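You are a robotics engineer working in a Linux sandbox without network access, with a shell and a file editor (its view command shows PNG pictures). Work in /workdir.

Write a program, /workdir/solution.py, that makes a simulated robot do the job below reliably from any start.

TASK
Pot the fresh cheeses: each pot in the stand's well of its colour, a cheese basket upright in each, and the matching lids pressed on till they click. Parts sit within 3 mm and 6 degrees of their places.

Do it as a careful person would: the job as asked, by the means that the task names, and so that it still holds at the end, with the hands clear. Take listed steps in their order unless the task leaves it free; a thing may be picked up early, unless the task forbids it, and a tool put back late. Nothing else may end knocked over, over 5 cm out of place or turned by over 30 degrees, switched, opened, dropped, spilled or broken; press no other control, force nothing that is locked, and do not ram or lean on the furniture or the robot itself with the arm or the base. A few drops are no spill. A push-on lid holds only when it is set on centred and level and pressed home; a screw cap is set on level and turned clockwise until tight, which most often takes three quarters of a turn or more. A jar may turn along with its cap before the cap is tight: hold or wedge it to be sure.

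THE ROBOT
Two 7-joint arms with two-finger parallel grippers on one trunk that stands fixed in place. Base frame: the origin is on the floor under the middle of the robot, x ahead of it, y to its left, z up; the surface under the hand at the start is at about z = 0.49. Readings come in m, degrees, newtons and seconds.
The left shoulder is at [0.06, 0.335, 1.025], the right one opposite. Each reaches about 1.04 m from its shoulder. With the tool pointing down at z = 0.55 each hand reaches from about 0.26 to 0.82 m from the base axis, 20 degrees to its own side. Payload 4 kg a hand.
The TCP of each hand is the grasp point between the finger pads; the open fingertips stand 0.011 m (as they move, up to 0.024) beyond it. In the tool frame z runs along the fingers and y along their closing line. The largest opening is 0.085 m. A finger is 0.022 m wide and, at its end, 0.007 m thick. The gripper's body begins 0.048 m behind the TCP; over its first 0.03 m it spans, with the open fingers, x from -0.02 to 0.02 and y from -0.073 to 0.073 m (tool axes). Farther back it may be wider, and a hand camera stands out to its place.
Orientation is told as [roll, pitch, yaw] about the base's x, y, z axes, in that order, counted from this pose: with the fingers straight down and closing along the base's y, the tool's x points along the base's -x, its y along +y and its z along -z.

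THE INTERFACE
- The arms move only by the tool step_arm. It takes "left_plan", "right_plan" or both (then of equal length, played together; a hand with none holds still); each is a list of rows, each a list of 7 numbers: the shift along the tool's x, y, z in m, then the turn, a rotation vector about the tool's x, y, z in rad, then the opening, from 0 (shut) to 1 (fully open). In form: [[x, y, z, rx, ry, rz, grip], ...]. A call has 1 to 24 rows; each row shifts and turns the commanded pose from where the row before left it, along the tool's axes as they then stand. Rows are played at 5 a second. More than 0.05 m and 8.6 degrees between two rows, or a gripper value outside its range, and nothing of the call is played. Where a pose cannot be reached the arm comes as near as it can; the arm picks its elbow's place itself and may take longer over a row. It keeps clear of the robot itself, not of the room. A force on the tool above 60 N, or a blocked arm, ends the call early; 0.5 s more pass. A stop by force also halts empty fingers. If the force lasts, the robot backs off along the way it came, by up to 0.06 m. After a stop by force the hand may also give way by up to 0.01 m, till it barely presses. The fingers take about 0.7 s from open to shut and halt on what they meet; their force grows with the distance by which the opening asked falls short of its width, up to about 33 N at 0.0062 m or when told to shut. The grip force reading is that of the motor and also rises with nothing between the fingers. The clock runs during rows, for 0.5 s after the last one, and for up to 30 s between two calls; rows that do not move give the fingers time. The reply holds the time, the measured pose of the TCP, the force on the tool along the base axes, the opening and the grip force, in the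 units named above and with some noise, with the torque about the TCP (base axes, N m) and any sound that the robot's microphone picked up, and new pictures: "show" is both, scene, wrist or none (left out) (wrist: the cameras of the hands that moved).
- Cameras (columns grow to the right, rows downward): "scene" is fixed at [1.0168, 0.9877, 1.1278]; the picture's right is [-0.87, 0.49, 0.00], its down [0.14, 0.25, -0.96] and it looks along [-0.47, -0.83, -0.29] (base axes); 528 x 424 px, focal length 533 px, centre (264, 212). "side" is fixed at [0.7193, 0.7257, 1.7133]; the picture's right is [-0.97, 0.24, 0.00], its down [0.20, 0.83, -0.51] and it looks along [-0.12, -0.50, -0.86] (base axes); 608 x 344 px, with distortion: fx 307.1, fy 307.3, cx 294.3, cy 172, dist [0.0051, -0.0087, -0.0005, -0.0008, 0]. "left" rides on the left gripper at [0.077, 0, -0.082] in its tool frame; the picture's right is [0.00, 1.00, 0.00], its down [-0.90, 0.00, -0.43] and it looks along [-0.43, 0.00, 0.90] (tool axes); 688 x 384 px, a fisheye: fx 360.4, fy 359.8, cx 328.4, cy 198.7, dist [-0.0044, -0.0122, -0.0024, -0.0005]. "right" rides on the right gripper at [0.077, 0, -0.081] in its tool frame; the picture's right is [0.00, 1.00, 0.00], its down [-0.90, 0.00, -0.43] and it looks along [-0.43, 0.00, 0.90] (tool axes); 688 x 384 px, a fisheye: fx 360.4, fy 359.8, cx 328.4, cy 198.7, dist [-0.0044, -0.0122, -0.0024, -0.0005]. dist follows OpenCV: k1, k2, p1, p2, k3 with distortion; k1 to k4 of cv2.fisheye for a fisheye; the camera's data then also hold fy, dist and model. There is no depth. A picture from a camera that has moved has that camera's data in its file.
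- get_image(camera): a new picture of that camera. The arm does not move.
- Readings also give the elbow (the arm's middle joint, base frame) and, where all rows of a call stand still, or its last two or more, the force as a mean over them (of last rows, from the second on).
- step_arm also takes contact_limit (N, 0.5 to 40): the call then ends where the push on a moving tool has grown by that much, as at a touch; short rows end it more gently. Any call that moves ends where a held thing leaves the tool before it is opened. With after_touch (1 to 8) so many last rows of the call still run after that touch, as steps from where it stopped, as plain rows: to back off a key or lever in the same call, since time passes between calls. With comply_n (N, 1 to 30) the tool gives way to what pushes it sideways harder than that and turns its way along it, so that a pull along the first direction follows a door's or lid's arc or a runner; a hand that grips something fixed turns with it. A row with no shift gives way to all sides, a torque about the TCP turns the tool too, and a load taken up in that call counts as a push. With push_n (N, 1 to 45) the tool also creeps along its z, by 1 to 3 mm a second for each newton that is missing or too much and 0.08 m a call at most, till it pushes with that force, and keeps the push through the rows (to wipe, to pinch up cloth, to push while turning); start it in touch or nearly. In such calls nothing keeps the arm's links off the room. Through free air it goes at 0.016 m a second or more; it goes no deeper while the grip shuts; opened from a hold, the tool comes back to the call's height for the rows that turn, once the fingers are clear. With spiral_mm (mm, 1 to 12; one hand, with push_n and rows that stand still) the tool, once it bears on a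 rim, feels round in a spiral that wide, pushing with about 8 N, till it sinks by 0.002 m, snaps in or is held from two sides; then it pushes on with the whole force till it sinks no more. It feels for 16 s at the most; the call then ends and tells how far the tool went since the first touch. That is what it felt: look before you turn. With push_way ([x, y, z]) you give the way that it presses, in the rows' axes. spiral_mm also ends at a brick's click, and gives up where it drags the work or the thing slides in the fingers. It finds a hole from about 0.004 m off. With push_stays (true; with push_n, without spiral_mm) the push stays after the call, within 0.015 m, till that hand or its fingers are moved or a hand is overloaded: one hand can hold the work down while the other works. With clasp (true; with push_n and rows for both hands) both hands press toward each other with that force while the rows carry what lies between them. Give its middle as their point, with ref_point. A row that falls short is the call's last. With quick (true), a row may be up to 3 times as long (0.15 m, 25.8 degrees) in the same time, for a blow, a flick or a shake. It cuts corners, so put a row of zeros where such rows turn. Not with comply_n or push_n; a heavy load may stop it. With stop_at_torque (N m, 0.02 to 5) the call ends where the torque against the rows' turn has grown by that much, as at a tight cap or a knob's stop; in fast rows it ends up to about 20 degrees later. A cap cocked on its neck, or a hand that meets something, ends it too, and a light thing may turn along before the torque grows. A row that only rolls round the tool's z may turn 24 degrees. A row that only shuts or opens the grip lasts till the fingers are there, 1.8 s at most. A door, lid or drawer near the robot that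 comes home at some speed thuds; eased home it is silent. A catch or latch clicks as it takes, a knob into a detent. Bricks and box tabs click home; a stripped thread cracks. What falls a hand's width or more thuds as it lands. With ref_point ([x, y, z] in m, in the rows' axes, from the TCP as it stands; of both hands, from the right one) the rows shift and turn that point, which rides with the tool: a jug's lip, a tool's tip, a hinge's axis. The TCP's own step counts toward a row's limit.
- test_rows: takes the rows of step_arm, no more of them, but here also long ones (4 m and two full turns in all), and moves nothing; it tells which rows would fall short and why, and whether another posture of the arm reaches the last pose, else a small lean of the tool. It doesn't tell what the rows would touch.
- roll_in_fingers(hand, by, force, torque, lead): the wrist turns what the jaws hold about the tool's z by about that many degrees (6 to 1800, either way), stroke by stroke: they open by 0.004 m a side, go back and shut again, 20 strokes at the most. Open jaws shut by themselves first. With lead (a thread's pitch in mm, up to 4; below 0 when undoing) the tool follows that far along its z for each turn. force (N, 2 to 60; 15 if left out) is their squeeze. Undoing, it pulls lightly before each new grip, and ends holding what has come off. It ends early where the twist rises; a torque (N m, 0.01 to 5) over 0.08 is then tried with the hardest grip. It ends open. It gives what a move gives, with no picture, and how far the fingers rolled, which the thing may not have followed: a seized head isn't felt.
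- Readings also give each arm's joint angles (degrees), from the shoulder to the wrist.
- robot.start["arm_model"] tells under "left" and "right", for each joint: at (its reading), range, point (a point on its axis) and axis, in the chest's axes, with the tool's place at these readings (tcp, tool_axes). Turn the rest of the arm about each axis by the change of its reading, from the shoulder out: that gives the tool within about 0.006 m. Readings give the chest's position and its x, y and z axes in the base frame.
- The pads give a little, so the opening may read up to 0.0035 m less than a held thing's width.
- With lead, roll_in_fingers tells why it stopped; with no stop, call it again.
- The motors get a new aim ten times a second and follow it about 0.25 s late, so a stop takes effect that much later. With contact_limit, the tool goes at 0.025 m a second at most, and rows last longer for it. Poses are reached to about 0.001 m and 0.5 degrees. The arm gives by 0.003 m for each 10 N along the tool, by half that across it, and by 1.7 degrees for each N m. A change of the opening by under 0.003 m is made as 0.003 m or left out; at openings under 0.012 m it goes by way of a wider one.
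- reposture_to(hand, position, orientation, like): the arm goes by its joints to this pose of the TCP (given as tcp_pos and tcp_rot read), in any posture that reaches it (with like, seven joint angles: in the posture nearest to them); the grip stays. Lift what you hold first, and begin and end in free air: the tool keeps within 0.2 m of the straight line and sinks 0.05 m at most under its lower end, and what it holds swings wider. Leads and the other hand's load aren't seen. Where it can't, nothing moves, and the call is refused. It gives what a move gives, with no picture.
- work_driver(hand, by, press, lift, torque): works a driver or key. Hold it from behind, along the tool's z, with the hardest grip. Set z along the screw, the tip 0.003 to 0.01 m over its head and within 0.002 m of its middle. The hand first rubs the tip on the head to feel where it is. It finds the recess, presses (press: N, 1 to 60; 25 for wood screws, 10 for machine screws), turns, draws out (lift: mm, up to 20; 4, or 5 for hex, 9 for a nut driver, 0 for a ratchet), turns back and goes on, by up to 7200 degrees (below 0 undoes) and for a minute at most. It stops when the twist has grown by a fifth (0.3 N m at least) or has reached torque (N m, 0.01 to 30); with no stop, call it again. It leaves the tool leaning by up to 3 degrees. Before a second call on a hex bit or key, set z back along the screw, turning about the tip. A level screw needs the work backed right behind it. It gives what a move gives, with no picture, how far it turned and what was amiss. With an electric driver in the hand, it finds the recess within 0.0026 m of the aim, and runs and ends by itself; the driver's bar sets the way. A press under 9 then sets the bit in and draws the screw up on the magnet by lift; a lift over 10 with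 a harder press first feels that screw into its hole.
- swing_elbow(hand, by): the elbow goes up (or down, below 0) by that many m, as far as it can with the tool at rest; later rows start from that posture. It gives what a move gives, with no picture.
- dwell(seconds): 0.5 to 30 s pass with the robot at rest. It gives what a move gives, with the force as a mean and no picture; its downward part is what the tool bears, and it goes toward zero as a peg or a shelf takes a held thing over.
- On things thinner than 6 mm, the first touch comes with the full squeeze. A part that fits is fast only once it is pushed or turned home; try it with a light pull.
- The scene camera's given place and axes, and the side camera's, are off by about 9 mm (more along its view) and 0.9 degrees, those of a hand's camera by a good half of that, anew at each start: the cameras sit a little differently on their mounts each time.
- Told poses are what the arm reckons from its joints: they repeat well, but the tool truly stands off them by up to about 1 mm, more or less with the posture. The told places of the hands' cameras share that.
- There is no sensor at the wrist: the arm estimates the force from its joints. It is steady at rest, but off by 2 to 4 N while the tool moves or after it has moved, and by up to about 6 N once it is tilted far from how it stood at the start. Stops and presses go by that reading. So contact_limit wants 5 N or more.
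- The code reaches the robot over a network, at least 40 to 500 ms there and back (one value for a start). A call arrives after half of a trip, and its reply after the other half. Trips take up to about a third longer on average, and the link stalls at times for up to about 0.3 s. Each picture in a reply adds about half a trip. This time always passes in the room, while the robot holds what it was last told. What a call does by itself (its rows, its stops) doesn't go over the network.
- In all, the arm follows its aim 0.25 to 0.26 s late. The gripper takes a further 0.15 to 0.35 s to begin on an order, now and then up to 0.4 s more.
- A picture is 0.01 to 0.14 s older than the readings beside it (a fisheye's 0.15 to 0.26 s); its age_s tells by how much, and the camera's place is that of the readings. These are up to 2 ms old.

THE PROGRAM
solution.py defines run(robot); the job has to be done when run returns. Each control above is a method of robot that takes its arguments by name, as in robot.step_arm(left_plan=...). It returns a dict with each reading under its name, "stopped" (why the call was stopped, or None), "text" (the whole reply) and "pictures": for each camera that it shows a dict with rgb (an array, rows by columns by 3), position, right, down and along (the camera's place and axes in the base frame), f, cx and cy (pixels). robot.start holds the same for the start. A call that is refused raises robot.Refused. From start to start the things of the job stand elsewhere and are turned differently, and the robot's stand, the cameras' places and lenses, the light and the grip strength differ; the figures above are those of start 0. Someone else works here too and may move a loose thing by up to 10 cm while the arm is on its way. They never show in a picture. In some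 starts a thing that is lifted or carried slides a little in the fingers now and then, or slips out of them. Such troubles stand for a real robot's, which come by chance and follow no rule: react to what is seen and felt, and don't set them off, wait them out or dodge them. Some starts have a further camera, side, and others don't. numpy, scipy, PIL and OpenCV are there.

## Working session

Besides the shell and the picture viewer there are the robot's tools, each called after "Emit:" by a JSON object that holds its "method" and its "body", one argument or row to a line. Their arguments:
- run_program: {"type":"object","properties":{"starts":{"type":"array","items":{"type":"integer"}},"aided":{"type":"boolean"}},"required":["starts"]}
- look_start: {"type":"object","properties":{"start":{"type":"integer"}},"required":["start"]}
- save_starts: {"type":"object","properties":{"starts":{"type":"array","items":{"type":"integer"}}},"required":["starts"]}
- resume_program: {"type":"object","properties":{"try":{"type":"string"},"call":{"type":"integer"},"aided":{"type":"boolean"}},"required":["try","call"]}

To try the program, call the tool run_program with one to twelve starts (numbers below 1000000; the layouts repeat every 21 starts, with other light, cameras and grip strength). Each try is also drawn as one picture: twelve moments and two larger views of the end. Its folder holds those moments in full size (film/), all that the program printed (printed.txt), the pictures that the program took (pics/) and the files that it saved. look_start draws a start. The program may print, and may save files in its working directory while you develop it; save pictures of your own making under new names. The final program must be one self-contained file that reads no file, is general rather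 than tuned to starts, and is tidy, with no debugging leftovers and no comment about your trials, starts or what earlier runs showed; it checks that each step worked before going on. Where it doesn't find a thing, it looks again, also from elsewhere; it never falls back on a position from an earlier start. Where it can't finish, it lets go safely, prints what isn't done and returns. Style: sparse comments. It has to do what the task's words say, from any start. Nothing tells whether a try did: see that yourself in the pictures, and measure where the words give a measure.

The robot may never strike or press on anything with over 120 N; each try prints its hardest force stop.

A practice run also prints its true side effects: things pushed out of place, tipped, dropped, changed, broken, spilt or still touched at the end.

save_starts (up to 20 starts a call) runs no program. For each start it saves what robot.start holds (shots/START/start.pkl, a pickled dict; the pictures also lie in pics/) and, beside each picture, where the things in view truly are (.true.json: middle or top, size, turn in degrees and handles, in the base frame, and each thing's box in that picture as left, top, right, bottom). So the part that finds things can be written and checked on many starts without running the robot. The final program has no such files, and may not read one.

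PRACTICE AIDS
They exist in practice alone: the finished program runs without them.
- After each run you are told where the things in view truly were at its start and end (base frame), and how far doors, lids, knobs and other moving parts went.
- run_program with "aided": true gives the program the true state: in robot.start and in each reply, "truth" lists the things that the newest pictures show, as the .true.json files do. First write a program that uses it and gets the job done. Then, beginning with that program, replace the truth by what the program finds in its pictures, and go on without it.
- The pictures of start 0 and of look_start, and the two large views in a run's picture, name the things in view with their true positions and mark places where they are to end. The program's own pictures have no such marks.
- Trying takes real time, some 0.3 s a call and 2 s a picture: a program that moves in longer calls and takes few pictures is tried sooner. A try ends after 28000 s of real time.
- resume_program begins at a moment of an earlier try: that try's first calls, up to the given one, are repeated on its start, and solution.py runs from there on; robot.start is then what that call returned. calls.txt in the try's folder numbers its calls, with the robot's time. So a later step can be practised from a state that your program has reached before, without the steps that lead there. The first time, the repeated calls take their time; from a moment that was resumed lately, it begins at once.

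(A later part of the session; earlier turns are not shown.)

```bash
cd /workdir && ls && ls dev src && wc -l src/*.py && cat dev/build.py && cat dev/tail.py
```

```text
dev
pics
runs
shots
solution.py
src
start0
v
dev:
arm0.py
base.py
bench.py
bench2.py
bench3.py
bench_007_start10.pkl
bench_008_start211.pkl
build.py
cal.py
close.py
data.py
drops.py
elbow.py
inhand.py
k1.py
lib.py
mont.py
pix.pkl
pix.py
prof.py
q1.py
rec.py
ring.py
sc100.pkl
sc101.pkl
sc102.pkl
sc103.pkl
sc104.pkl
sc105.pkl
sc108.pkl
sc109.pkl
sc110.pkl
sc111.pkl
sc115.pkl
sc116.pkl
series.py
slips.py
sub.py
sum.py
t1.py
t10.py
t11.py
t12.py
t2.py
t3.py
t4.py
t5.py
t6.py
t7.py
t8.py
t9.py
tail.py
tr.py
v.py
x_flip.py

src:
a_head.py
b_view.py
c_shape.py
d_scene.py
e_arm.py
f_plan.py
g_job.py
   68 src/a_head.py
   76 src/b_view.py
  215 src/c_shape.py
  313 src/d_scene.py
  176 src/e_arm.py
  151 src/f_plan.py
  348 src/g_job.py
 1347 total
import glob,sys,re
src=''.join(open(f).read() for f in sorted(glob.glob('/workdir/src/*.py')))
if 'final' in sys.argv: src=re.sub(r'(?m)^ *note\(.*\n','',src)
else: src+=open('/workdir/dev/tail.py').read()+''.join(open(f'/workdir/dev/x_{a}.py').read() for a in sys.argv[1:])
compile(src,'solution.py','exec'); open('/workdir/solution.py','w').write(src); print(len(src.splitlines()),'lines')


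import pickle, time, traceback
np.set_printoptions(linewidth=220, precision=4, suppress=True)
_log = open('notes.txt', 'w'); _R = []
def note(*a):
    f = lambda x: '%.4f' % x if isinstance(x, (float, np.floating)) else str(x)
    print('[%d %.0f]' % (len(_R[0].log) - 1, _R[0].t) if _R else '', *map(f, a), file=_log, flush=True)
class Rec:
    def __init__(s, robot):
        s._r = robot; s.start = robot.start; s.Refused = robot.Refused; s.log = [('start', {}, robot.start)]; s.t0 = time.time(); s.t = 0
    def __getattr__(s, n):
        f = getattr(s._r, n)
        def g(**k):
            r = f(**k); s.t = r.get('time_s', s.t)
            q = dict(r); q['pictures'] = {c: {**p, 'rgb': cv2.imencode('.png', p['rgb'])[1]} for c, p in r.get('pictures', {}).items()}
            s.log.append((n, k, q))
            x = [l for l in r.get('text', '').split('\n') if n != 'get_image' and l and not l.startswith(('left_', 'right_', 'chest', 'time_s', 'left joints', 'right joints', 'taken'))]
            if x or r.get('stopped'): note('   reply', [l[:150] for l in x])
            return r
        return g
_run = run
def run(robot):
    r = Rec(robot); _R.append(r)
    try: _run(r)
    except Exception:
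        note(traceback.format_exc()); print('CRASH', traceback.format_exc().strip().split('\n')[-1])
    pickle.dump(r.log, open('log.pkl', 'wb')); note('real', round(time.time() - r.t0), 'cpu', round(time.process_time()))
```

```bash
cd /workdir && cat src/a_head.py src/b_view.py src/c_shape.py
```

```text
"""Pot the fresh cheeses: pots into their wells, a basket into each, the lids pressed on."""
import collections
import contextlib
import itertools

import cv2
import numpy as np
from scipy.spatial.transform import Rotation

UP = np.array([0.0, 0.0, 1.0])
DOWN = np.diag([-1.0, 1.0, -1.0])
OPENING = 0.085
LENS = np.array([0.077, 0.0, -0.082])
GAZE = np.array([-0.43, 0.0, 0.903])
COLOURS = ("blue", "red", "yellow", "green")


def unit(v):
    return v / (np.linalg.norm(v, axis=-1, keepdims=True) + 1e-12)


def turn(v):
    return Rotation.from_rotvec(v).as_matrix()


def rotvec(R):
    return Rotation.from_matrix(R).as_rotvec()


def angle(a, b):
    return np.degrees(np.arccos(np.clip(np.sum(unit(a) * unit(b), axis=-1), -1, 1)))


def swing(a, b):
    """Rotation vector of the shortest turn from direction a to b."""
    return unit(np.cross(a, b) + [1e-9, 0, 0]) * np.radians(angle(a, b))


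def heading(degrees):
    return np.array([np.cos(np.radians(degrees)), np.sin(np.radians(degrees)), 0.0])


def attitude(lean, twist):
    return turn(lean) @ turn(twist * UP) @ DOWN


def lean_twist(R):
    lean = swing(-UP, R[:, 2])
    flat = turn(-lean) @ R @ DOWN
    return lean, np.arctan2(flat[1, 0], flat[0, 0])


def ramp(x, zero, one):
    return np.clip((x - zero) / (one - zero), 0, 1)


def fingertip(width):
    """How far the fingertips stand beyond the TCP at this opening."""
    return 0.011 + 0.0571 * (np.sqrt(1 - (width / 0.1142 - 0.103) ** 2) - 0.767)


def finger_boxes(width):
    """Corners of the pads, knuckles and links of both fingers, in the tool frame."""
    tip, y = fingertip(width), width / 2
    boxes = [((-0.011, 0.011), (y, y + 0.008), (tip - 0.038, tip)),
             ((-0.014, 0.014), (y, y + 0.017), (tip - 0.05, tip - 0.03)),
             ((-0.02, 0.02), (y - 0.004, y + 0.032), (-0.09, tip - 0.04))]
    return [np.array(list(itertools.product(*box))) * [1, side, 1] for box in boxes for side in (1, -1)]


class View:
    """A hand camera's picture, sorted into colours, with the pose that it was taken from."""

    def __init__(self, picture, arm):
        self.arm, self.tool = arm, arm.pose()
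        self.lens = {key: picture[key] for key in ("f", "fy", "cx", "cy", "dist")}
        self.told = np.array(picture["position"]), np.stack([picture[k] for k in ("right", "down", "along")], 1)
        self.rgb = np.asarray(picture["rgb"])
        self.width = arm.read("grip_width")
        self.settle()
        self.sort()

    def settle(self):
        place, axes = self.told
        self.place, self.axes = place + axes @ self.arm.mount[:3], axes @ turn(self.arm.mount[3:])
        self.free = self.unhidden()

    def project(self, points):
        x, lens = (points - self.place) @ self.axes, self.lens
        r = np.hypot(x[..., 0], x[..., 1]) + 1e-12
        t = np.minimum(np.arctan2(r, x[..., 2]), 1.3)
        t = t * np.polyval([*lens["dist"][::-1], 1], t * t) / r
        return np.stack([lens["f"] * t * x[..., 0] + lens["cx"], lens["fy"] * t * x[..., 1] + lens["cy"]], -1)

    def rays(self, pixels):
        lens = self.lens
        x = (np.asarray(pixels) - [lens["cx"], lens["cy"]]) / [lens["f"], lens["fy"]]
        t = r = np.linalg.norm(x, axis=-1, keepdims=True)
        for _ in range(5):
            t = r / np.polyval([*lens["dist"][::-1], 1], np.minimum(t * t, 1.7))
        return np.concatenate([unit(x) * np.sin(t), np.cos(t)], -1) @ self.axes.T

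    def sample(self, layer, pixels):
        return cv2.remap(layer, pixels.astype(np.float32), None, cv2.INTER_LINEAR)

    def unhidden(self):
        """Where the picture shows the room: not the fingers, and not the fisheye's dark corners."""
        mask = np.zeros(self.rgb.shape[:2], np.uint8)
        cv2.circle(mask, (round(self.lens["cx"]), round(self.lens["cy"])), round(self.lens["f"] * 0.98), 255, -1)
        p, R = self.tool
        for box in finger_boxes(self.width):
            self.cover(mask, p + np.linspace(box[:, None], box[None], 5).reshape(-1, 3) @ R.T)
        return cv2.erode(mask, np.ones((7, 7), np.uint8), borderValue=0)

    def sort(self):
        soft = cv2.GaussianBlur(self.rgb, (0, 0), 0.8).astype(np.float32) / 255
        top = soft.max(2)
        slate = (self.free > 0) & (top > 0.14) & (top < 0.52) & (soft.min(2) > 0.65 * top)
        if slate.mean() > 0.08:
            self.arm.grey = np.median(soft[slate], 0)
        gain = np.float32([0.97, 1.0, 1.05]) * self.arm.grey[1] / self.arm.grey
        hue, sat, val = cv2.split(cv2.cvtColor(soft * gain, cv2.COLOR_RGB2HSV))
        hue, light = (hue + 60) % 360 - 60, val / self.arm.grey[1]
        lit, bright, clipped = ramp(val, 0.08, 0.16), ramp(light, 1.4, 1.8), ramp(top, 0.93, 0.99)
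        layers = {"red": ramp(hue, -35, -25) * ramp(hue - 8 * sat, 19, 13) * ramp(sat, 0.27, 0.4) * lit,
                  "yellow": ramp(hue, 34, 38) * ramp(hue, 68, 60) * ramp(sat - 0.13 * clipped, 0.27, 0.4) * ramp(light, 0.9, 1.3),
                  "green": ramp(hue - 14 * bright, 46, 58) * ramp(hue, 175, 160) * ramp(sat + 0.08 * ramp(hue, 70, 95), 0.2, 0.3) * lit,
                  "blue": ramp(hue, 190, 200) * ramp(hue, 245, 230) * ramp(sat, 0.25, 0.4) * lit,
                  "white": ramp(sat, 0.27, 0.15) * bright,
                  "board": ramp(sat, 0.35, 0.25) * (1 - bright),
                  "wood": ramp(hue, 15, 22) * ramp(hue - 20 * clipped, 42, 36) * ramp(sat, 0.14, 0.22) * ramp(sat, 0.75, 0.65)}
        self.layers = {name: np.uint8(255 * layer) for name, layer in layers.items()}

    def cover(self, mask, points, margin=0):
        """Blank out the convex outline of these points."""
        outline = cv2.convexHull(np.int32(self.project(points)))
        cv2.fillConvexPoly(mask, outline, 0)
        cv2.polylines(mask, [outline], True, 0, 2 * margin + 1)

    def hide(self, thing):
        self.cover(self.free, thing.hull(), 6)

    def facing(self, point, limit=58):
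        return angle(point - self.place, self.axes[:, 2]) < limit


class Shape:
    """A solid of revolution, given by its outline (radius, height) in mm, with its middle as the origin."""

    def __init__(self, outline, mouth=(0, 0), legible=0.0):
        outline = np.array(outline, float) / 1000
        self.radius, self.height = outline.max(0)
        self.outline = outline - [0, self.height / 2]
        self.mouth, self.legible = np.array(mouth) / 1000 - [0, self.height / 2], legible
        self.normals = unit(np.diff(outline, axis=0)[:, ::-1] * [1, -1])
        self.solid = np.zeros((400, 200), np.uint8)
        cv2.fillPoly(self.solid, [np.int32(np.round(self.outline * 5000 + [0, 200]))], 1)

    def contains(self, points):
        r = np.minimum(np.hypot(points[..., 0], points[..., 1]) * 5000 + 0.5, 199)
        return self.solid[np.clip(points[..., 2] * 5000 + 200.5, 0, 399).astype(int), r.astype(int)] > 0

    def contour(self, eye):
        """Points of the silhouette and of the mouth seen from the eye, the way out at each, and which are the mouth's."""
        (r, h), (nr, nh) = self.outline.T, self.normals.T
        bearing, off = np.arctan2(eye[1], eye[0]), np.hypot(eye[0], eye[1])
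        phi = np.linspace(0, 2 * np.pi, 48, endpoint=False)
        rest = nh * (eye[2] - h[:-1]) - nr * r[:-1]
        facing = nr[:, None] * off * np.cos(phi) + rest[:, None] > 0
        corner, at = np.nonzero(facing[:-1] != facing[1:])
        spots = [np.column_stack([self.outline[corner + 1], phi[at], self.normals[corner] + self.normals[corner + 1],
                                  np.ones(len(at))])]
        for i in np.nonzero(np.abs(rest) < np.abs(nr) * off)[0]:
            count = round(np.linalg.norm(self.outline[i + 1] - self.outline[i]) / 0.003)
            limb = np.arccos(-rest[i] / (nr[i] * off))
            spots += [[[*self.outline[i] + (self.outline[i + 1] - self.outline[i]) * (k + 0.5) / count, side, *self.normals[i], 0]]
                      for k in range(count) for side in (limb, -limb)]
        outer = sum(map(len, spots))
        if np.linalg.norm(eye) < self.legible and eye[2] > self.height / 2 + 0.17 * off:
            spots.append([[*self.mouth, a, -1, 0, 1] for a in phi])
        r, h, phi, nr, nh, rim = np.concatenate(spots).T[..., None]
        radial = np.hstack([np.cos(phi + bearing), np.sin(phi + bearing), 0 * phi])
        points, normal, circular = r * radial + h * UP, nr * radial + nh * UP, np.cross(UP, radial)
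        ray = unit(points - eye)
        out = unit(np.cross(np.where(rim > 0, circular, np.cross(normal, circular)), ray))
        out *= np.sign(np.sum(out * normal, 1, keepdims=True))
        beside = (points + 0.0005 * out)[:, None] + ray[:, None] * np.linspace(-0.07, 0.07, 71)[:, None]
        mouth = np.arange(len(points)) >= outer
        keep = ~self.contains(beside).any(1) | mouth
        if self is SHAPES["pot"] and eye[2] > self.height / 2 + 0.05 * off:
            # The pot's glaze is too thin at its lip to give an edge.
            top = points + ray * (self.height / 2 - points[:, 2:]) / ray[:, 2:]
            keep &= mouth | (np.hypot(top[:, 0], top[:, 1]) > self.mouth[0] + 0.0055)
        return points[keep], out[keep], mouth[keep]


SHAPES = {
    "pot": Shape([(0, 0), (24, 0), (26.1, 2), (26.1, 39), (29, 41), (29, 42.5), (26.2, 44), (26.2, 49), (25.2, 50), (0, 50)],
                 mouth=(22.2, 48.6), legible=1.0),
    "basket": Shape([(0, 0), (18.3, 0), (22.1, 6), (22.1, 58), (0, 58)], mouth=(20.2, 58), legible=0.17),
    "lid": Shape([(0, 0), (29.6, 0), (29.6, 21), (27.8, 23), (0, 23)], mouth=(23.3, 23), legible=0.14),
    "well": Shape([(30, 0), (34.7, 0), (34.7, 13), (33.7, 14), (28.7, 14), (26.7, 11), (26.7, 0), (30, 0)]),
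}
SPOKES = np.array([heading(a) for a in range(0, 360, 20)])
RESTING = np.diag([0.02, 0.02, 0, 0, 0, 0.4])
LEVEL = np.diag([0.02, 0.02, 0.02, 0, 0, 0.4])
FREE = np.diag([0.02, 0.02, 0.01, 0.25, 0.25, 0.25])


class Thing:
    def __init__(self, kind, colour, centre, axis=UP):
        self.kind, self.colour, self.shape = kind, colour, SHAPES[kind]
        self.centre, self.axis, self.settled = np.array(centre, float), np.array(axis, float), False

    def __str__(self):
        return self.kind if self.kind == "basket" else f"{self.colour} {self.kind}"

    def copy(self):
        return Thing(self.kind, self.colour, self.centre, self.axis)

    def point(self, height):
        return self.centre + self.axis * (height - self.shape.height / 2)

    def apart(self, other):
        """How far the foot or the top is from the other's."""
        return max(np.linalg.norm(self.point(h) - other.point(h)) for h in (0, max(self.shape.height, 0.045)))

    def distance(self, points):
        """Signed distance from the cylinder that encloses the thing."""
        offset = points - self.centre
        along = offset @ self.axis
        across = np.sqrt(np.maximum(np.sum(offset * offset, -1) - along ** 2, 0)) - self.shape.radius
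        along = np.abs(along) - self.shape.height / 2
        return np.hypot(np.maximum(across, 0), np.maximum(along, 0)) + np.minimum(np.maximum(across, along), 0)

    def hull(self):
        """Points on the thing's surface that span it."""
        r, h = self.shape.outline[1:-1].T[..., None, None]
        return self.centre + (r * SPOKES + h * UP).reshape(-1, 3) @ turn(swing(UP, self.axis)).T

    def lay(self):
        """Give the axis the slope that it has when the thing lies on its side."""
        self.axis = unit(unit(self.axis * [1, 1, 0]) + 0.074 * (self.kind == "pot") * UP)
        return self

    def rest_on(self, height):
        self.centre[2] += height - self.hull()[:, 2].min()
        return self

    def moved(self, p, R):
        """The thing, given in the frame (p, R), in the frame around it."""
        return Thing(self.kind, self.colour, p + R @ self.centre, R @ self.axis)

    def seen_from(self, p, R):
        return self.moved(-p @ R, R.T)

    def contour(self, view, others=()):
        """The part of the silhouette that is neither hidden in this view nor before its own colour."""
        frame = turn(swing(UP, self.axis))
        points, out, mouth = self.shape.contour((view.place - self.centre) @ frame)
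        points, out = self.centre + points @ frame.T, out @ frame.T
        shown = view.sample(view.free, view.project(points[None]))[0] == 255
        sight, front, alike = unit(view.place - self.centre), np.full(len(points), -np.inf), np.zeros(len(points), bool)
        for other in others:
            offset = other.centre - self.centre
            if other is not self and np.linalg.norm(np.cross(offset, sight)) < 0.075:
                reach = np.linspace(-0.04, 0.04, 21) + offset @ sight
                path = (points + 0.001 * out)[:, None] + unit(view.place - points)[:, None] * reach[:, None]
                hit = other.shape.contains((path - other.centre) @ turn(swing(UP, other.axis)))
                nearest = np.where(hit, reach, -np.inf).max(1)
                front, alike = np.maximum(front, nearest), np.where(nearest > front, other.colour == self.colour, alike)
        shown &= (front < -0.003) & (mouth | ~alike)
        return points[shown], out[shown], mouth[shown]

    def edges(self, view, reach, others=()):
        """For each point of the silhouette: how far out the picture has its edge, and how surely."""
        points, out, mouth = self.contour(view, others)
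        if len(points) < 8:
            return points[:0], out[:0], np.zeros(0), np.zeros(0)
        step = 0.6 * np.linalg.norm(view.place - self.centre) / view.lens["f"]
        count = int(reach / step) + 3
        offsets = np.arange(-count - 7, count + 8) * step
        middle, ahead = view.project(np.stack([points, points + out * 0.001]))
        pixels = middle[:, None] + (ahead - middle)[:, None] * offsets[:, None] / 0.001
        rgb = view.sample(view.rgb, pixels).astype(np.float32)
        member = view.sample(view.layers[self.colour], pixels).astype(np.float32) / 255
        change = (rgb[:, 8:-6] + rgb[:, 9:-5] - rgb[:, 6:-8] - rgb[:, 5:-9]) / 2
        # Inside the silhouette a lid shows a thin line, a pot or a basket a step down into its mouth.
        rise, fall = (rgb[:, 7:-7] - rgb[:, 4:-10]).sum(2), (rgb[:, 7:-7] - rgb[:, 10:-4]).sum(2)
        inner = (np.abs(rise + fall) - np.abs(rise - fall)) / 2 if self.kind == "lid" else -change.sum(2) / 1.7
        slope = np.where(mouth[:, None], np.maximum(inner, 0), np.linalg.norm(change, axis=2))
        near = cv2.blur(member, (5, 1))
        inside, outside = np.maximum(near[:, 3:-11], 0.8 * mouth[:, None]), near[:, 11:-3] * ~mouth[:, None]
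        clear = cv2.erode(view.sample(view.free, pixels), np.ones((1, 7), np.uint8))[:, 7:-7] == 255
        merit = slope / (slope + 25) * (0.1 + 0.9 * inside) * (1 - 0.9 * outside) * clear
        merit[:, 1:-1] *= (slope[:, 1:-1] >= slope[:, :-2]) & (slope[:, 1:-1] >= slope[:, 2:])
        best = 1 + np.argmax((merit / (1 + (offsets[7:-7] / reach) ** 2))[:, 1:-1], 1)
        rows = np.arange(len(points))
        before, peak, after = (slope[rows, best + k] for k in (-1, 0, 1))
        fine = np.clip((after - before) / (2 * (2 * peak - before - after) + 1e-6), -0.5, 0.5)
        return points, out, offsets[7 + best] + fine * step, merit[rows, best]

    def match(self, views, others=(), slack=0.0):
        """How well the views bear this pose out, from 0 to 1, and on how many points of the silhouette."""
        scores = [np.zeros(0)]
        for view in views:
            if view.facing(self.centre):
                tolerance = 0.0006 + slack + 0.002 * np.linalg.norm(self.centre - view.place)
                _, _, gap, merit = self.edges(view, 0.002 + slack, others)
                scores.append(np.minimum(merit / 0.5, 1) * np.exp(-(gap / tolerance) ** 2))
        scores = np.concatenate(scores)
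        return scores.sum() / (len(scores) + 3), len(scores)

    def wrong_way_up(self, views):
        """Whether a lid shows its dark hollow where its top should be, or the reverse: its silhouette does not tell."""
        rings, votes = np.array([0.016, 0.028])[:, None, None] * SPOKES @ turn(swing(UP, self.axis)).T, 0
        for view in views if self.kind == "lid" else ():
            slant = unit(view.place - self.centre) @ self.axis
            pixels = view.project(self.point(self.shape.height * (slant > 0)) + rings)
            if view.facing(self.centre) and abs(slant) > 0.25 and view.sample(view.free, pixels).mean() > 200:
                middle, rim = np.median(view.sample(view.rgb, pixels).sum(2), axis=1)
                votes += slant * np.clip(0.65 - middle / (rim + 1), -0.2, 0.2) / np.linalg.norm(view.place - self.centre)
        return votes > 0


def fit(groups, views, reaches, freedom, others=(), arms=()):
    """Move rigid groups of things, and the camera mounts of the arms, till the silhouettes lie on the edges."""
    size = 6 * (len(groups) + len(arms))
    slack = np.repeat([0.004, 0.008], 3)
    total = np.concatenate([np.zeros(6 * len(groups)), *(arm.mount / slack for arm in arms)])
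    for reach in reaches:
        pivots = [np.mean([thing.centre for thing in group], 0) for group in groups]
        lines, gaps, weights = [np.zeros((0, size))], [np.zeros(0)], [np.zeros(0)]
        for view, (i, group) in itertools.product(views, enumerate(groups)):
            for thing in group:
                if not view.facing(thing.centre):
                    continue
                points, out, gap, merit = thing.edges(view, reach, others)
                line = np.zeros((len(gap), size))
                line[:, 6 * i:6 * i + 6] = np.hstack([out, np.cross(points - pivots[i], out)]) @ freedom
                if view.arm in arms:
                    at = 6 * (len(groups) + arms.index(view.arm))
                    line[:, at:at + 6] = -np.hstack([out @ view.axes, np.cross(points - view.place, out) @ view.axes]) * slack
                noise = 0.0003 + 0.003 * np.linalg.norm(thing.centre - view.place) + 0.2 * reach
                lines.append(line), gaps.append(gap), weights.append(merit ** 2 / noise ** 2)
        lines, gaps, weights = map(np.concatenate, (lines, gaps, weights))
        step = np.zeros(size)
        for scale in (1.0, 0.5, 0.3, 0.3):
            weighted = lines.T * weights / (1 + ((gaps - lines @ step) / (scale * reach)) ** 2) ** 2
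            step = np.linalg.solve(weighted @ lines + np.eye(size), weighted @ gaps - total)
        total += step
        for group, pivot, move in zip(groups, pivots, step.reshape(-1, 6) @ freedom.T):
            for thing in group:
                thing.centre = pivot + move[:3] + turn(move[3:]) @ (thing.centre - pivot)
                thing.axis = turn(move[3:]) @ thing.axis
        for arm, mount in zip(arms, total.reshape(-1, 6)[len(groups):]):
            arm.mount = mount * slack
        for view in views if arms else ():
            view.settle()
```

```bash
cd /workdir && cat src/d_scene.py
```

```text
CELL = 0.004
GRID = np.stack(np.meshgrid(np.arange(0.2, 1.05, CELL), np.arange(-0.5, 0.85, CELL), indexing="ij"), -1)
COARSE = (0.014, 0.01, 0.006, 0.004, 0.003, 0.002)
FINE = (0.005, 0.003, 0.002, 0.0015)
SLACK = 0.001
BOARD = STAND = 0.014
KINDS = ("pot", "basket", "lid")
SEAT = {"pot": 0.0, "basket": 0.004, "lid": 0.043}


def from_above(views, names, height):
    """Colour layers of the views laid onto a level plane, and the weight with which each cell is seen."""
    points = np.dstack([GRID, np.full(GRID.shape[:2], height)])
    sums, seen = np.zeros((len(names), *GRID.shape[:2]), np.float32), np.zeros(GRID.shape[:2], np.float32)
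    for view in views:
        pixels = view.project(points)
        weight = view.sample(view.free, pixels) / 255 * np.maximum(unit(view.place - points)[..., 2], 0) ** 4
        sums += [view.sample(view.layers[name], pixels) / 255 * weight for name in names]
        seen += weight
    return sums / (seen + 0.01), seen


def find_wells(views, heights):
    """Four rings, one of each colour, on the corners of the stand's rectangle."""
    radius = np.hypot(*np.mgrid[-12:13, -12:13]) * CELL
    ring, outside = np.abs(radius - 0.031) < 0.004, np.abs(radius - 0.043) < 0.004
    kernel = np.float32(ring / ring.sum() - outside / outside.sum())
    best = 2.0, None
    for height in heights:
        peaks = []
        for layer in from_above(views, COLOURS, height)[0]:
            score = cv2.filter2D(np.float32(layer), -1, kernel)
            cells = np.argwhere((score == cv2.dilate(score, np.ones((9, 9)))) & (score > 0.3))
            peaks.append(sorted(((score[i, j], *GRID[i, j]) for i, j in cells), reverse=True)[:4])
        for choice in map(np.array, itertools.product(*peaks)):
            spans = sorted(np.linalg.norm(a - b) for a, b in itertools.combinations(choice[:, 1:], 2))
            score = choice[:, 0].sum() - 20 * np.abs(spans - np.repeat([0.092, 0.096, 0.133], 2)).max()
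            if score > best[0]:
                best = score, [Thing("well", c, [x, y, height - 0.003]) for c, (_, x, y) in zip(COLOURS, choice)]
    return best[1]


def seat(kind, well):
    """A thing of this kind where it belongs at this well."""
    return Thing(kind, "white" if kind == "basket" else well.colour, well.point(SEAT[kind] + SHAPES[kind].height / 2))


class Scene:
    """What is known of the work top: the stand with what sits in it, and the loose parts."""

    def __init__(self, wells):
        self.wells, self.seated, self.loose = wells, [], []
        self.ground = self.room = None
        self.examined = []

    @property
    def board(self):
        return np.mean([well.point(0)[2] for well in self.wells]) - STAND

    @property
    def table(self):
        return self.board - BOARD

    @property
    def levels(self):
        return np.array([self.table, self.board, self.board + STAND])

    def everything(self):
        return self.wells + self.seated + self.loose

    def stand_frame(self):
        centres = np.array([well.centre for well in self.wells])
        side = unit(min(centres[1:] - centres[0], key=np.linalg.norm) * [1, 1, 0])
        return centres.mean(0) * [1, 1, 0] + self.board * UP, np.stack([side, np.cross(UP, side), UP], 1)

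    def square_up(self):
        """Put the wells exactly on the corners of the stand's rectangle."""
        middle, frame = self.stand_frame()
        corners = np.array([(well.centre - middle) @ frame for well in self.wells])
        for well, corner in zip(self.wells, corners):
            well.centre = middle + frame @ (np.sign(corner) * [0.046, 0.048, STAND + well.shape.height / 2])

    def missing(self, colour):
        """The kinds of part of this colour that are not all accounted for."""
        known = collections.Counter(thing.kind for thing in self.seated + self.loose if thing.colour == colour)
        return ["basket"] * (known["basket"] < 4) if colour == "white" else [k for k in ("pot", "lid") if not known[k]]

    def blobs(self, view, colour):
        """Places under patches of this colour that no known thing explains, the most telling first."""
        mask = np.uint8((view.layers[colour] > 127) & (view.free > 0))
        for thing in self.everything():
            if view.facing(thing.centre, 70):
                view.cover(mask, thing.hull(), 2)
        if colour == "white":
            middle, frame = self.stand_frame()
            outline = [[*np.clip(0.115 * heading(a)[:2], -0.096, 0.096), z] for a in range(0, 360, 10) for z in (0, STAND)]
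            view.cover(mask, middle + np.array(outline) @ frame.T, 2)
        _, _, stats, _ = cv2.connectedComponentsWithStats(cv2.morphologyEx(mask, cv2.MORPH_OPEN, np.ones((3, 3))))
        for left, top, width, height, area in stats[1:]:
            ray = view.rays([left + width / 2, top + height / 2])
            reach = (self.board + 0.018 - view.place[2]) / min(ray[2], -0.1)
            spot, scale = view.place + reach * ray, reach / view.lens["f"]
            inside = (spot[:2] > GRID[0, 0]).all() and (spot[:2] < GRID[-1, -1]).all()
            if inside and ray[2] < -0.6 and area * scale ** 2 > 0.0003 and 0.035 < max(width, height) * scale < 0.11:
                yield abs(np.sqrt(width * height) * scale - 0.06) + 0.05 * ray[2], spot

    def implausible(self, guess):
        """A penalty for a pose in mid-air, and a larger one for a pose deep in the stand or in what it holds."""
        lowest, (middle, _) = guess.hull()[:, 2].min(), self.stand_frame()
        seats = [seat(guess.kind, well).centre - guess.centre for well in self.wells if self.stack(well) or guess.kind == "pot"]
        if not -0.02 < lowest - self.board < 0.09 or any(np.hypot(x, y) < 0.02 and z > 0.004 for x, y, z in seats):
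            return 1.0
        if np.linalg.norm((guess.centre - middle)[:2]) < 0.09:
            return 0.1 * (guess.axis[2] < -0.5) + (lowest < self.board + STAND - 0.004)
        return 0.05 * (guess.axis[2] < -0.5) + 0.15 * ramp(np.abs(lowest - self.levels).min(), 0.002, 0.005)

    def identify(self, colour, spots, views, enough):
        """Add the missing part of this colour that stands or lies on one of these spots, if the views bear one out."""
        others, kinds = self.everything(), self.missing(colour)
        probe = Thing(kinds[0], colour, np.mean(spots, 0) + 0.025 * UP)
        views = [view for view in views if view.facing(probe.centre)]
        best = sorted(views, key=lambda v: -len(probe.contour(v)[0]) / np.linalg.norm(v.place - probe.centre) ** 2)[:5]
        axes = [UP, -UP, *SPOKES[::2], *(unit(UP + 0.4 * heading(a)) for a in range(0, 360, 90))]
        guesses = [Thing(kind, colour, spot, axis).rest_on(spot[2]) for kind in kinds for spot in spots for axis in axes]
        guesses += [seat(kind, well) for kind in kinds for well in self.ready(kind, colour) if len(spots) > 1]

        def merit(guess):
            score, count = guess.match(best, others)
            return score * min(count / 60, 1) - self.implausible(guess)

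        for reaches, keep in ((COARSE[:3], 5 + len(spots)), (COARSE[3:] + FINE, 1)):
            for guess in guesses:
                fit([[guess]], best, reaches, FREE, others)
            guesses = sorted(guesses, key=merit, reverse=True)[:keep]
        note('try', colour, len(spots), probe.centre, guesses[0], guesses[0].centre, guesses[0].axis, merit(guesses[0]), guesses[0].match(best, others))
        if merit(guesses[0]) > enough:
            self.settle(guesses[0], views)
            self.admit(guesses[0])

    def admit(self, thing):
        for well in self.ready(thing.kind, thing.colour):
            if np.linalg.norm(seat(thing.kind, well).centre - thing.centre) < 0.004 and angle(thing.axis, UP) < 7:
                return self.seated.append(seat(thing.kind, well))
        self.loose.append(thing)

    def detect(self, views):
        """Look in the views for the parts that are not known."""
        for colour in (*COLOURS, "white"):
            tried = []
            while self.missing(colour) and len(tried) < 13:
                spots = [blob for view in views for blob in self.blobs(view, colour)
                         if all(np.linalg.norm(blob[1] - old) > 0.015 for old in tried)]
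                if not spots:
                    break
                tried.append(min(spots, key=lambda blob: blob[0])[1])
                self.identify(colour, [tried[-1] - 0.023 * UP], views, 0.35)

    def search_stand(self, views):
        """Look for missing parts in, between and on top of what the stand holds."""
        middle, frame = self.stand_frame()
        views = [view for view in views if view.facing(middle, 40)]
        heights = (STAND + 0.005, 0.055) if self.seated else (STAND + 0.005,)
        spots = [middle + frame @ spot for spot in itertools.product((-0.047, 0, 0.047), (-0.047, 0, 0.047), heights)]
        for colour in (*COLOURS, "white"):
            if self.missing(colour) and len(views) > 1:
                self.identify(colour, spots, views, 0.5)

    def settle(self, thing, views):
        """Refine a thing's pose; if it nearly stands or lies on a level surface, make it do so exactly."""
        if thing.wrong_way_up(views):
            thing.axis = -thing.axis
        fit([[thing]], views, FINE, FREE, self.everything())
        upright = Thing(thing.kind, thing.colour, thing.centre, UP * np.sign(thing.axis[2]))
        ideal = min(upright, thing.copy().lay(), key=lambda pose: angle(pose.axis, thing.axis))
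        ideal.rest_on(min(self.levels, key=lambda level: abs(level - ideal.hull()[:, 2].min())))
        thing.settled = angle(ideal.axis, thing.axis) < 8 and abs(ideal.centre[2] - thing.centre[2]) < 0.004
        if thing.settled:
            thing.centre, thing.axis = ideal.centre, ideal.axis
            fit([[thing]], views, FINE, RESTING, self.everything())

    def confirm(self, thing, view):
        """Whether the thing is still about where it was; if so, its pose is refreshed."""
        others, options = [other for other in self.everything() if other is not thing], []
        for reaches in (FINE[1:], COARSE[1:3] + FINE):
            guess = thing.copy()
            fit([[guess]], [view], reaches, RESTING, others)
            options.append((*guess.match([view], others, SLACK), guess))
        score, count, guess = max(options, key=lambda option: option[0])
        note('confirm', thing, guess.centre - thing.centre, score, count)
        if score < 0.45 or count < 20 or guess.apart(thing) > 0.009 or guess.wrong_way_up([view]):
            return False
        thing.centre, thing.axis = guess.centre, guess.axis
        return True

    def sits_right(self, part, views):
        """Whether the views show the part at its seat rather than beside it, raised or askew."""
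        others, guess, free = [other for other in self.everything() if other is not part], part.copy(), part.copy()
        fit([[guess]], views, FINE[1:], RESTING, others)
        fit([[free]], views, COARSE[2:], FREE, others)
        (score, count), rival = guess.match(views, others, SLACK), free.match(views, others, SLACK)[0]
        note('seated', part, guess.centre - part.centre, score, count, 'free', free.centre - part.centre, angle(free.axis, UP), rival)
        if count < 15:
            return True
        return score > 0.3 and guess.apart(part) < 0.003 and not (free.apart(part) > 0.005 and rival > score + 0.15)

    def stand_match(self, parts, views):
        scores, counts = np.array([part.match(views, parts + self.loose, SLACK) for part in parts]).T
        return scores @ counts / max(counts.sum(), 1), counts.sum()

    def follow_stand(self, views):
        """Whether the stand is about where it was; if so, its pose is refreshed."""
        parts = [part.copy() for part in self.wells + self.seated]
        fit([parts], views, FINE, RESTING, parts + self.loose)
        score, count = self.stand_match(parts, views)
        note('stand', parts[0].centre - self.wells[0].centre, score, count)
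        if count < 40 or score < 0.45:
            return False
        for part, fitted in zip(self.wells + self.seated, parts):
            part.centre = fitted.centre
        return True

    def regain_stand(self, views):
        """Find the stand after it has been moved, and take along what sits in it."""
        rings = find_wells(views, [self.wells[0].point(0.01)[2]])
        if rings is None:
            return False
        old, new = (np.array([well.centre for well in wells]) for wells in (self.wells, rings))
        a, b = ((centres - centres.mean(0)) @ [1, 1j, 0] for centres in (old, new))
        R, shift = turn(np.angle(np.vdot(a, b)) * UP), (new - old).mean(0) * [1, 1, 0]
        parts = self.wells + self.seated
        for part in parts:
            part.centre = old.mean(0) + shift + R @ (part.centre - old.mean(0))
        fit([parts], views, COARSE, RESTING, self.everything())
        return self.follow_stand(views)

    def stack(self, well):
        """What sits in this well, from the bottom up."""
        return [part for part in self.seated if np.linalg.norm((part.centre - well.centre)[:2]) < 0.01]

    def ready(self, kind, colour="white"):
        """The wells that can take a thing of this kind and colour now."""
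        return [well for well in self.wells if len(self.stack(well)) == KINDS.index(kind) and colour in ("white", well.colour)]

    def update(self, views):
        """Forget what the views no longer show in its place, and find it anew."""
        if not self.follow_stand(views):
            self.regain_stand(views)
        for thing in list(self.loose):
            near = [view for view in views if view.facing(thing.centre, 45)]
            score, count = thing.match(near, self.everything(), SLACK)
            note('update', thing, score, count) if count else 0
            if count > 40 and score < 0.45:
                self.loose.remove(thing)
            elif count > 120:
                self.settle(thing, near)
        self.detect(views)
        self.search_stand(views)
        tops = [stack[-1] for stack in map(self.stack, self.wells) if stack]
        amiss = [top for top in tops if not self.sits_right(top, [view for view in views if view.facing(top.centre, 45)])]
        if amiss:
            self.seated = [part for part in self.seated if part not in amiss]
            self.detect(views)
            self.search_stand(views)

    def surprises(self, view, place):
        """Whether the view shows something new close to this place."""
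        spots = [spot for colour in (*COLOURS, "white") for _, spot in self.blobs(view, colour)
                 if np.linalg.norm((spot - place)[:2]) < 0.11 and all(np.linalg.norm(spot - old) > 0.025 for old in self.examined)]
        self.examined += spots
        return bool(spots)

    def chart(self, views):
        """Map the board's outline, the clutter beside it and the level places where things can be set down."""
        (dark,), seen = from_above(views, ["board"], self.board)
        _, labels, stats, _ = cv2.connectedComponentsWithStats(np.uint8(dark > 0.5))
        cells = np.argwhere(labels == 1 + np.argmax(stats[1:, cv2.CC_STAT_AREA]))
        board = np.zeros(seen.shape, np.uint8)
        cv2.fillConvexPoly(board, np.int32(np.round(cv2.boxPoints(cv2.minAreaRect(np.int32(cells[:, ::-1]))))), 1)
        bare, seen = np.zeros(seen.shape), np.zeros(seen.shape, bool)
        points = np.dstack([GRID, np.full(seen.shape, self.table + 0.02)])
        for view in views:
            mask, pixels = view.free.copy(), view.project(points)
            for thing in self.loose:
                if view.facing(thing.centre, 70):
                    view.cover(mask, thing.hull(), 4)
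            shown = (view.sample(mask, pixels) == 255) & (unit(view.place - points)[..., 2] > 0.7)
            bare = np.maximum(bare, shown * sum(view.sample(view.layers[name], pixels) / 255 for name in ("wood", "board")))
            seen |= shown
        clutter = cv2.morphologyEx(np.uint8(seen & (bare < 0.3) & (board == 0)), cv2.MORPH_OPEN, np.ones((5, 5)))
        self.ground = cv2.dilate(np.float32(BOARD * board + 0.035 * clutter), np.ones((3, 3)))
        beside = (bare > 0.5) & (board == 0) & (cv2.distanceTransform(1 - board, cv2.DIST_L2, 3) * CELL < 0.2)
        self.room = sum(cv2.distanceTransform(np.uint8(level), cv2.DIST_L2, 3) for level in (board, beside)) * CELL

    def clearance(self, points, skip=()):
        """The gaps from these points down to the work top and across to the nearest thing."""
        cells = np.clip(np.round((points[:, :2] - GRID[0, 0]) / CELL).astype(int), 0, np.array(GRID.shape[:2]) - 1)
        middle, frame = self.stand_frame()
        over_stand = np.abs((points - middle) @ frame[:, :2]).max(1) < 0.098
        ground = self.table + np.maximum(self.ground[tuple(cells.T)], (BOARD + STAND) * over_stand)
        low = points[points[:, 2] < self.board + 0.1]
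        gaps = [thing.distance(low).min(initial=1) for thing in self.everything() if thing not in skip]
        return (points[:, 2] - ground).min(), min(gaps)

    def spots(self, skip):
        """Free level places with their cost, as points on the surface."""
        points = np.dstack([GRID, self.table + self.ground])[::5, ::5][self.room[::5, ::5] > 0.055]
        middle, frame = self.stand_frame()
        gap = np.min([np.abs((points - middle) @ frame[:, :2]).max(1) - 0.095]
                     + [thing.distance(points) for thing in self.loose if thing is not skip], axis=0)
        cost = ramp(gap, 0.11, 0.06) + 0.3 * (points[:, 2] < self.board - 0.005)
        return points[gap > 0.06], cost[gap > 0.06]
```

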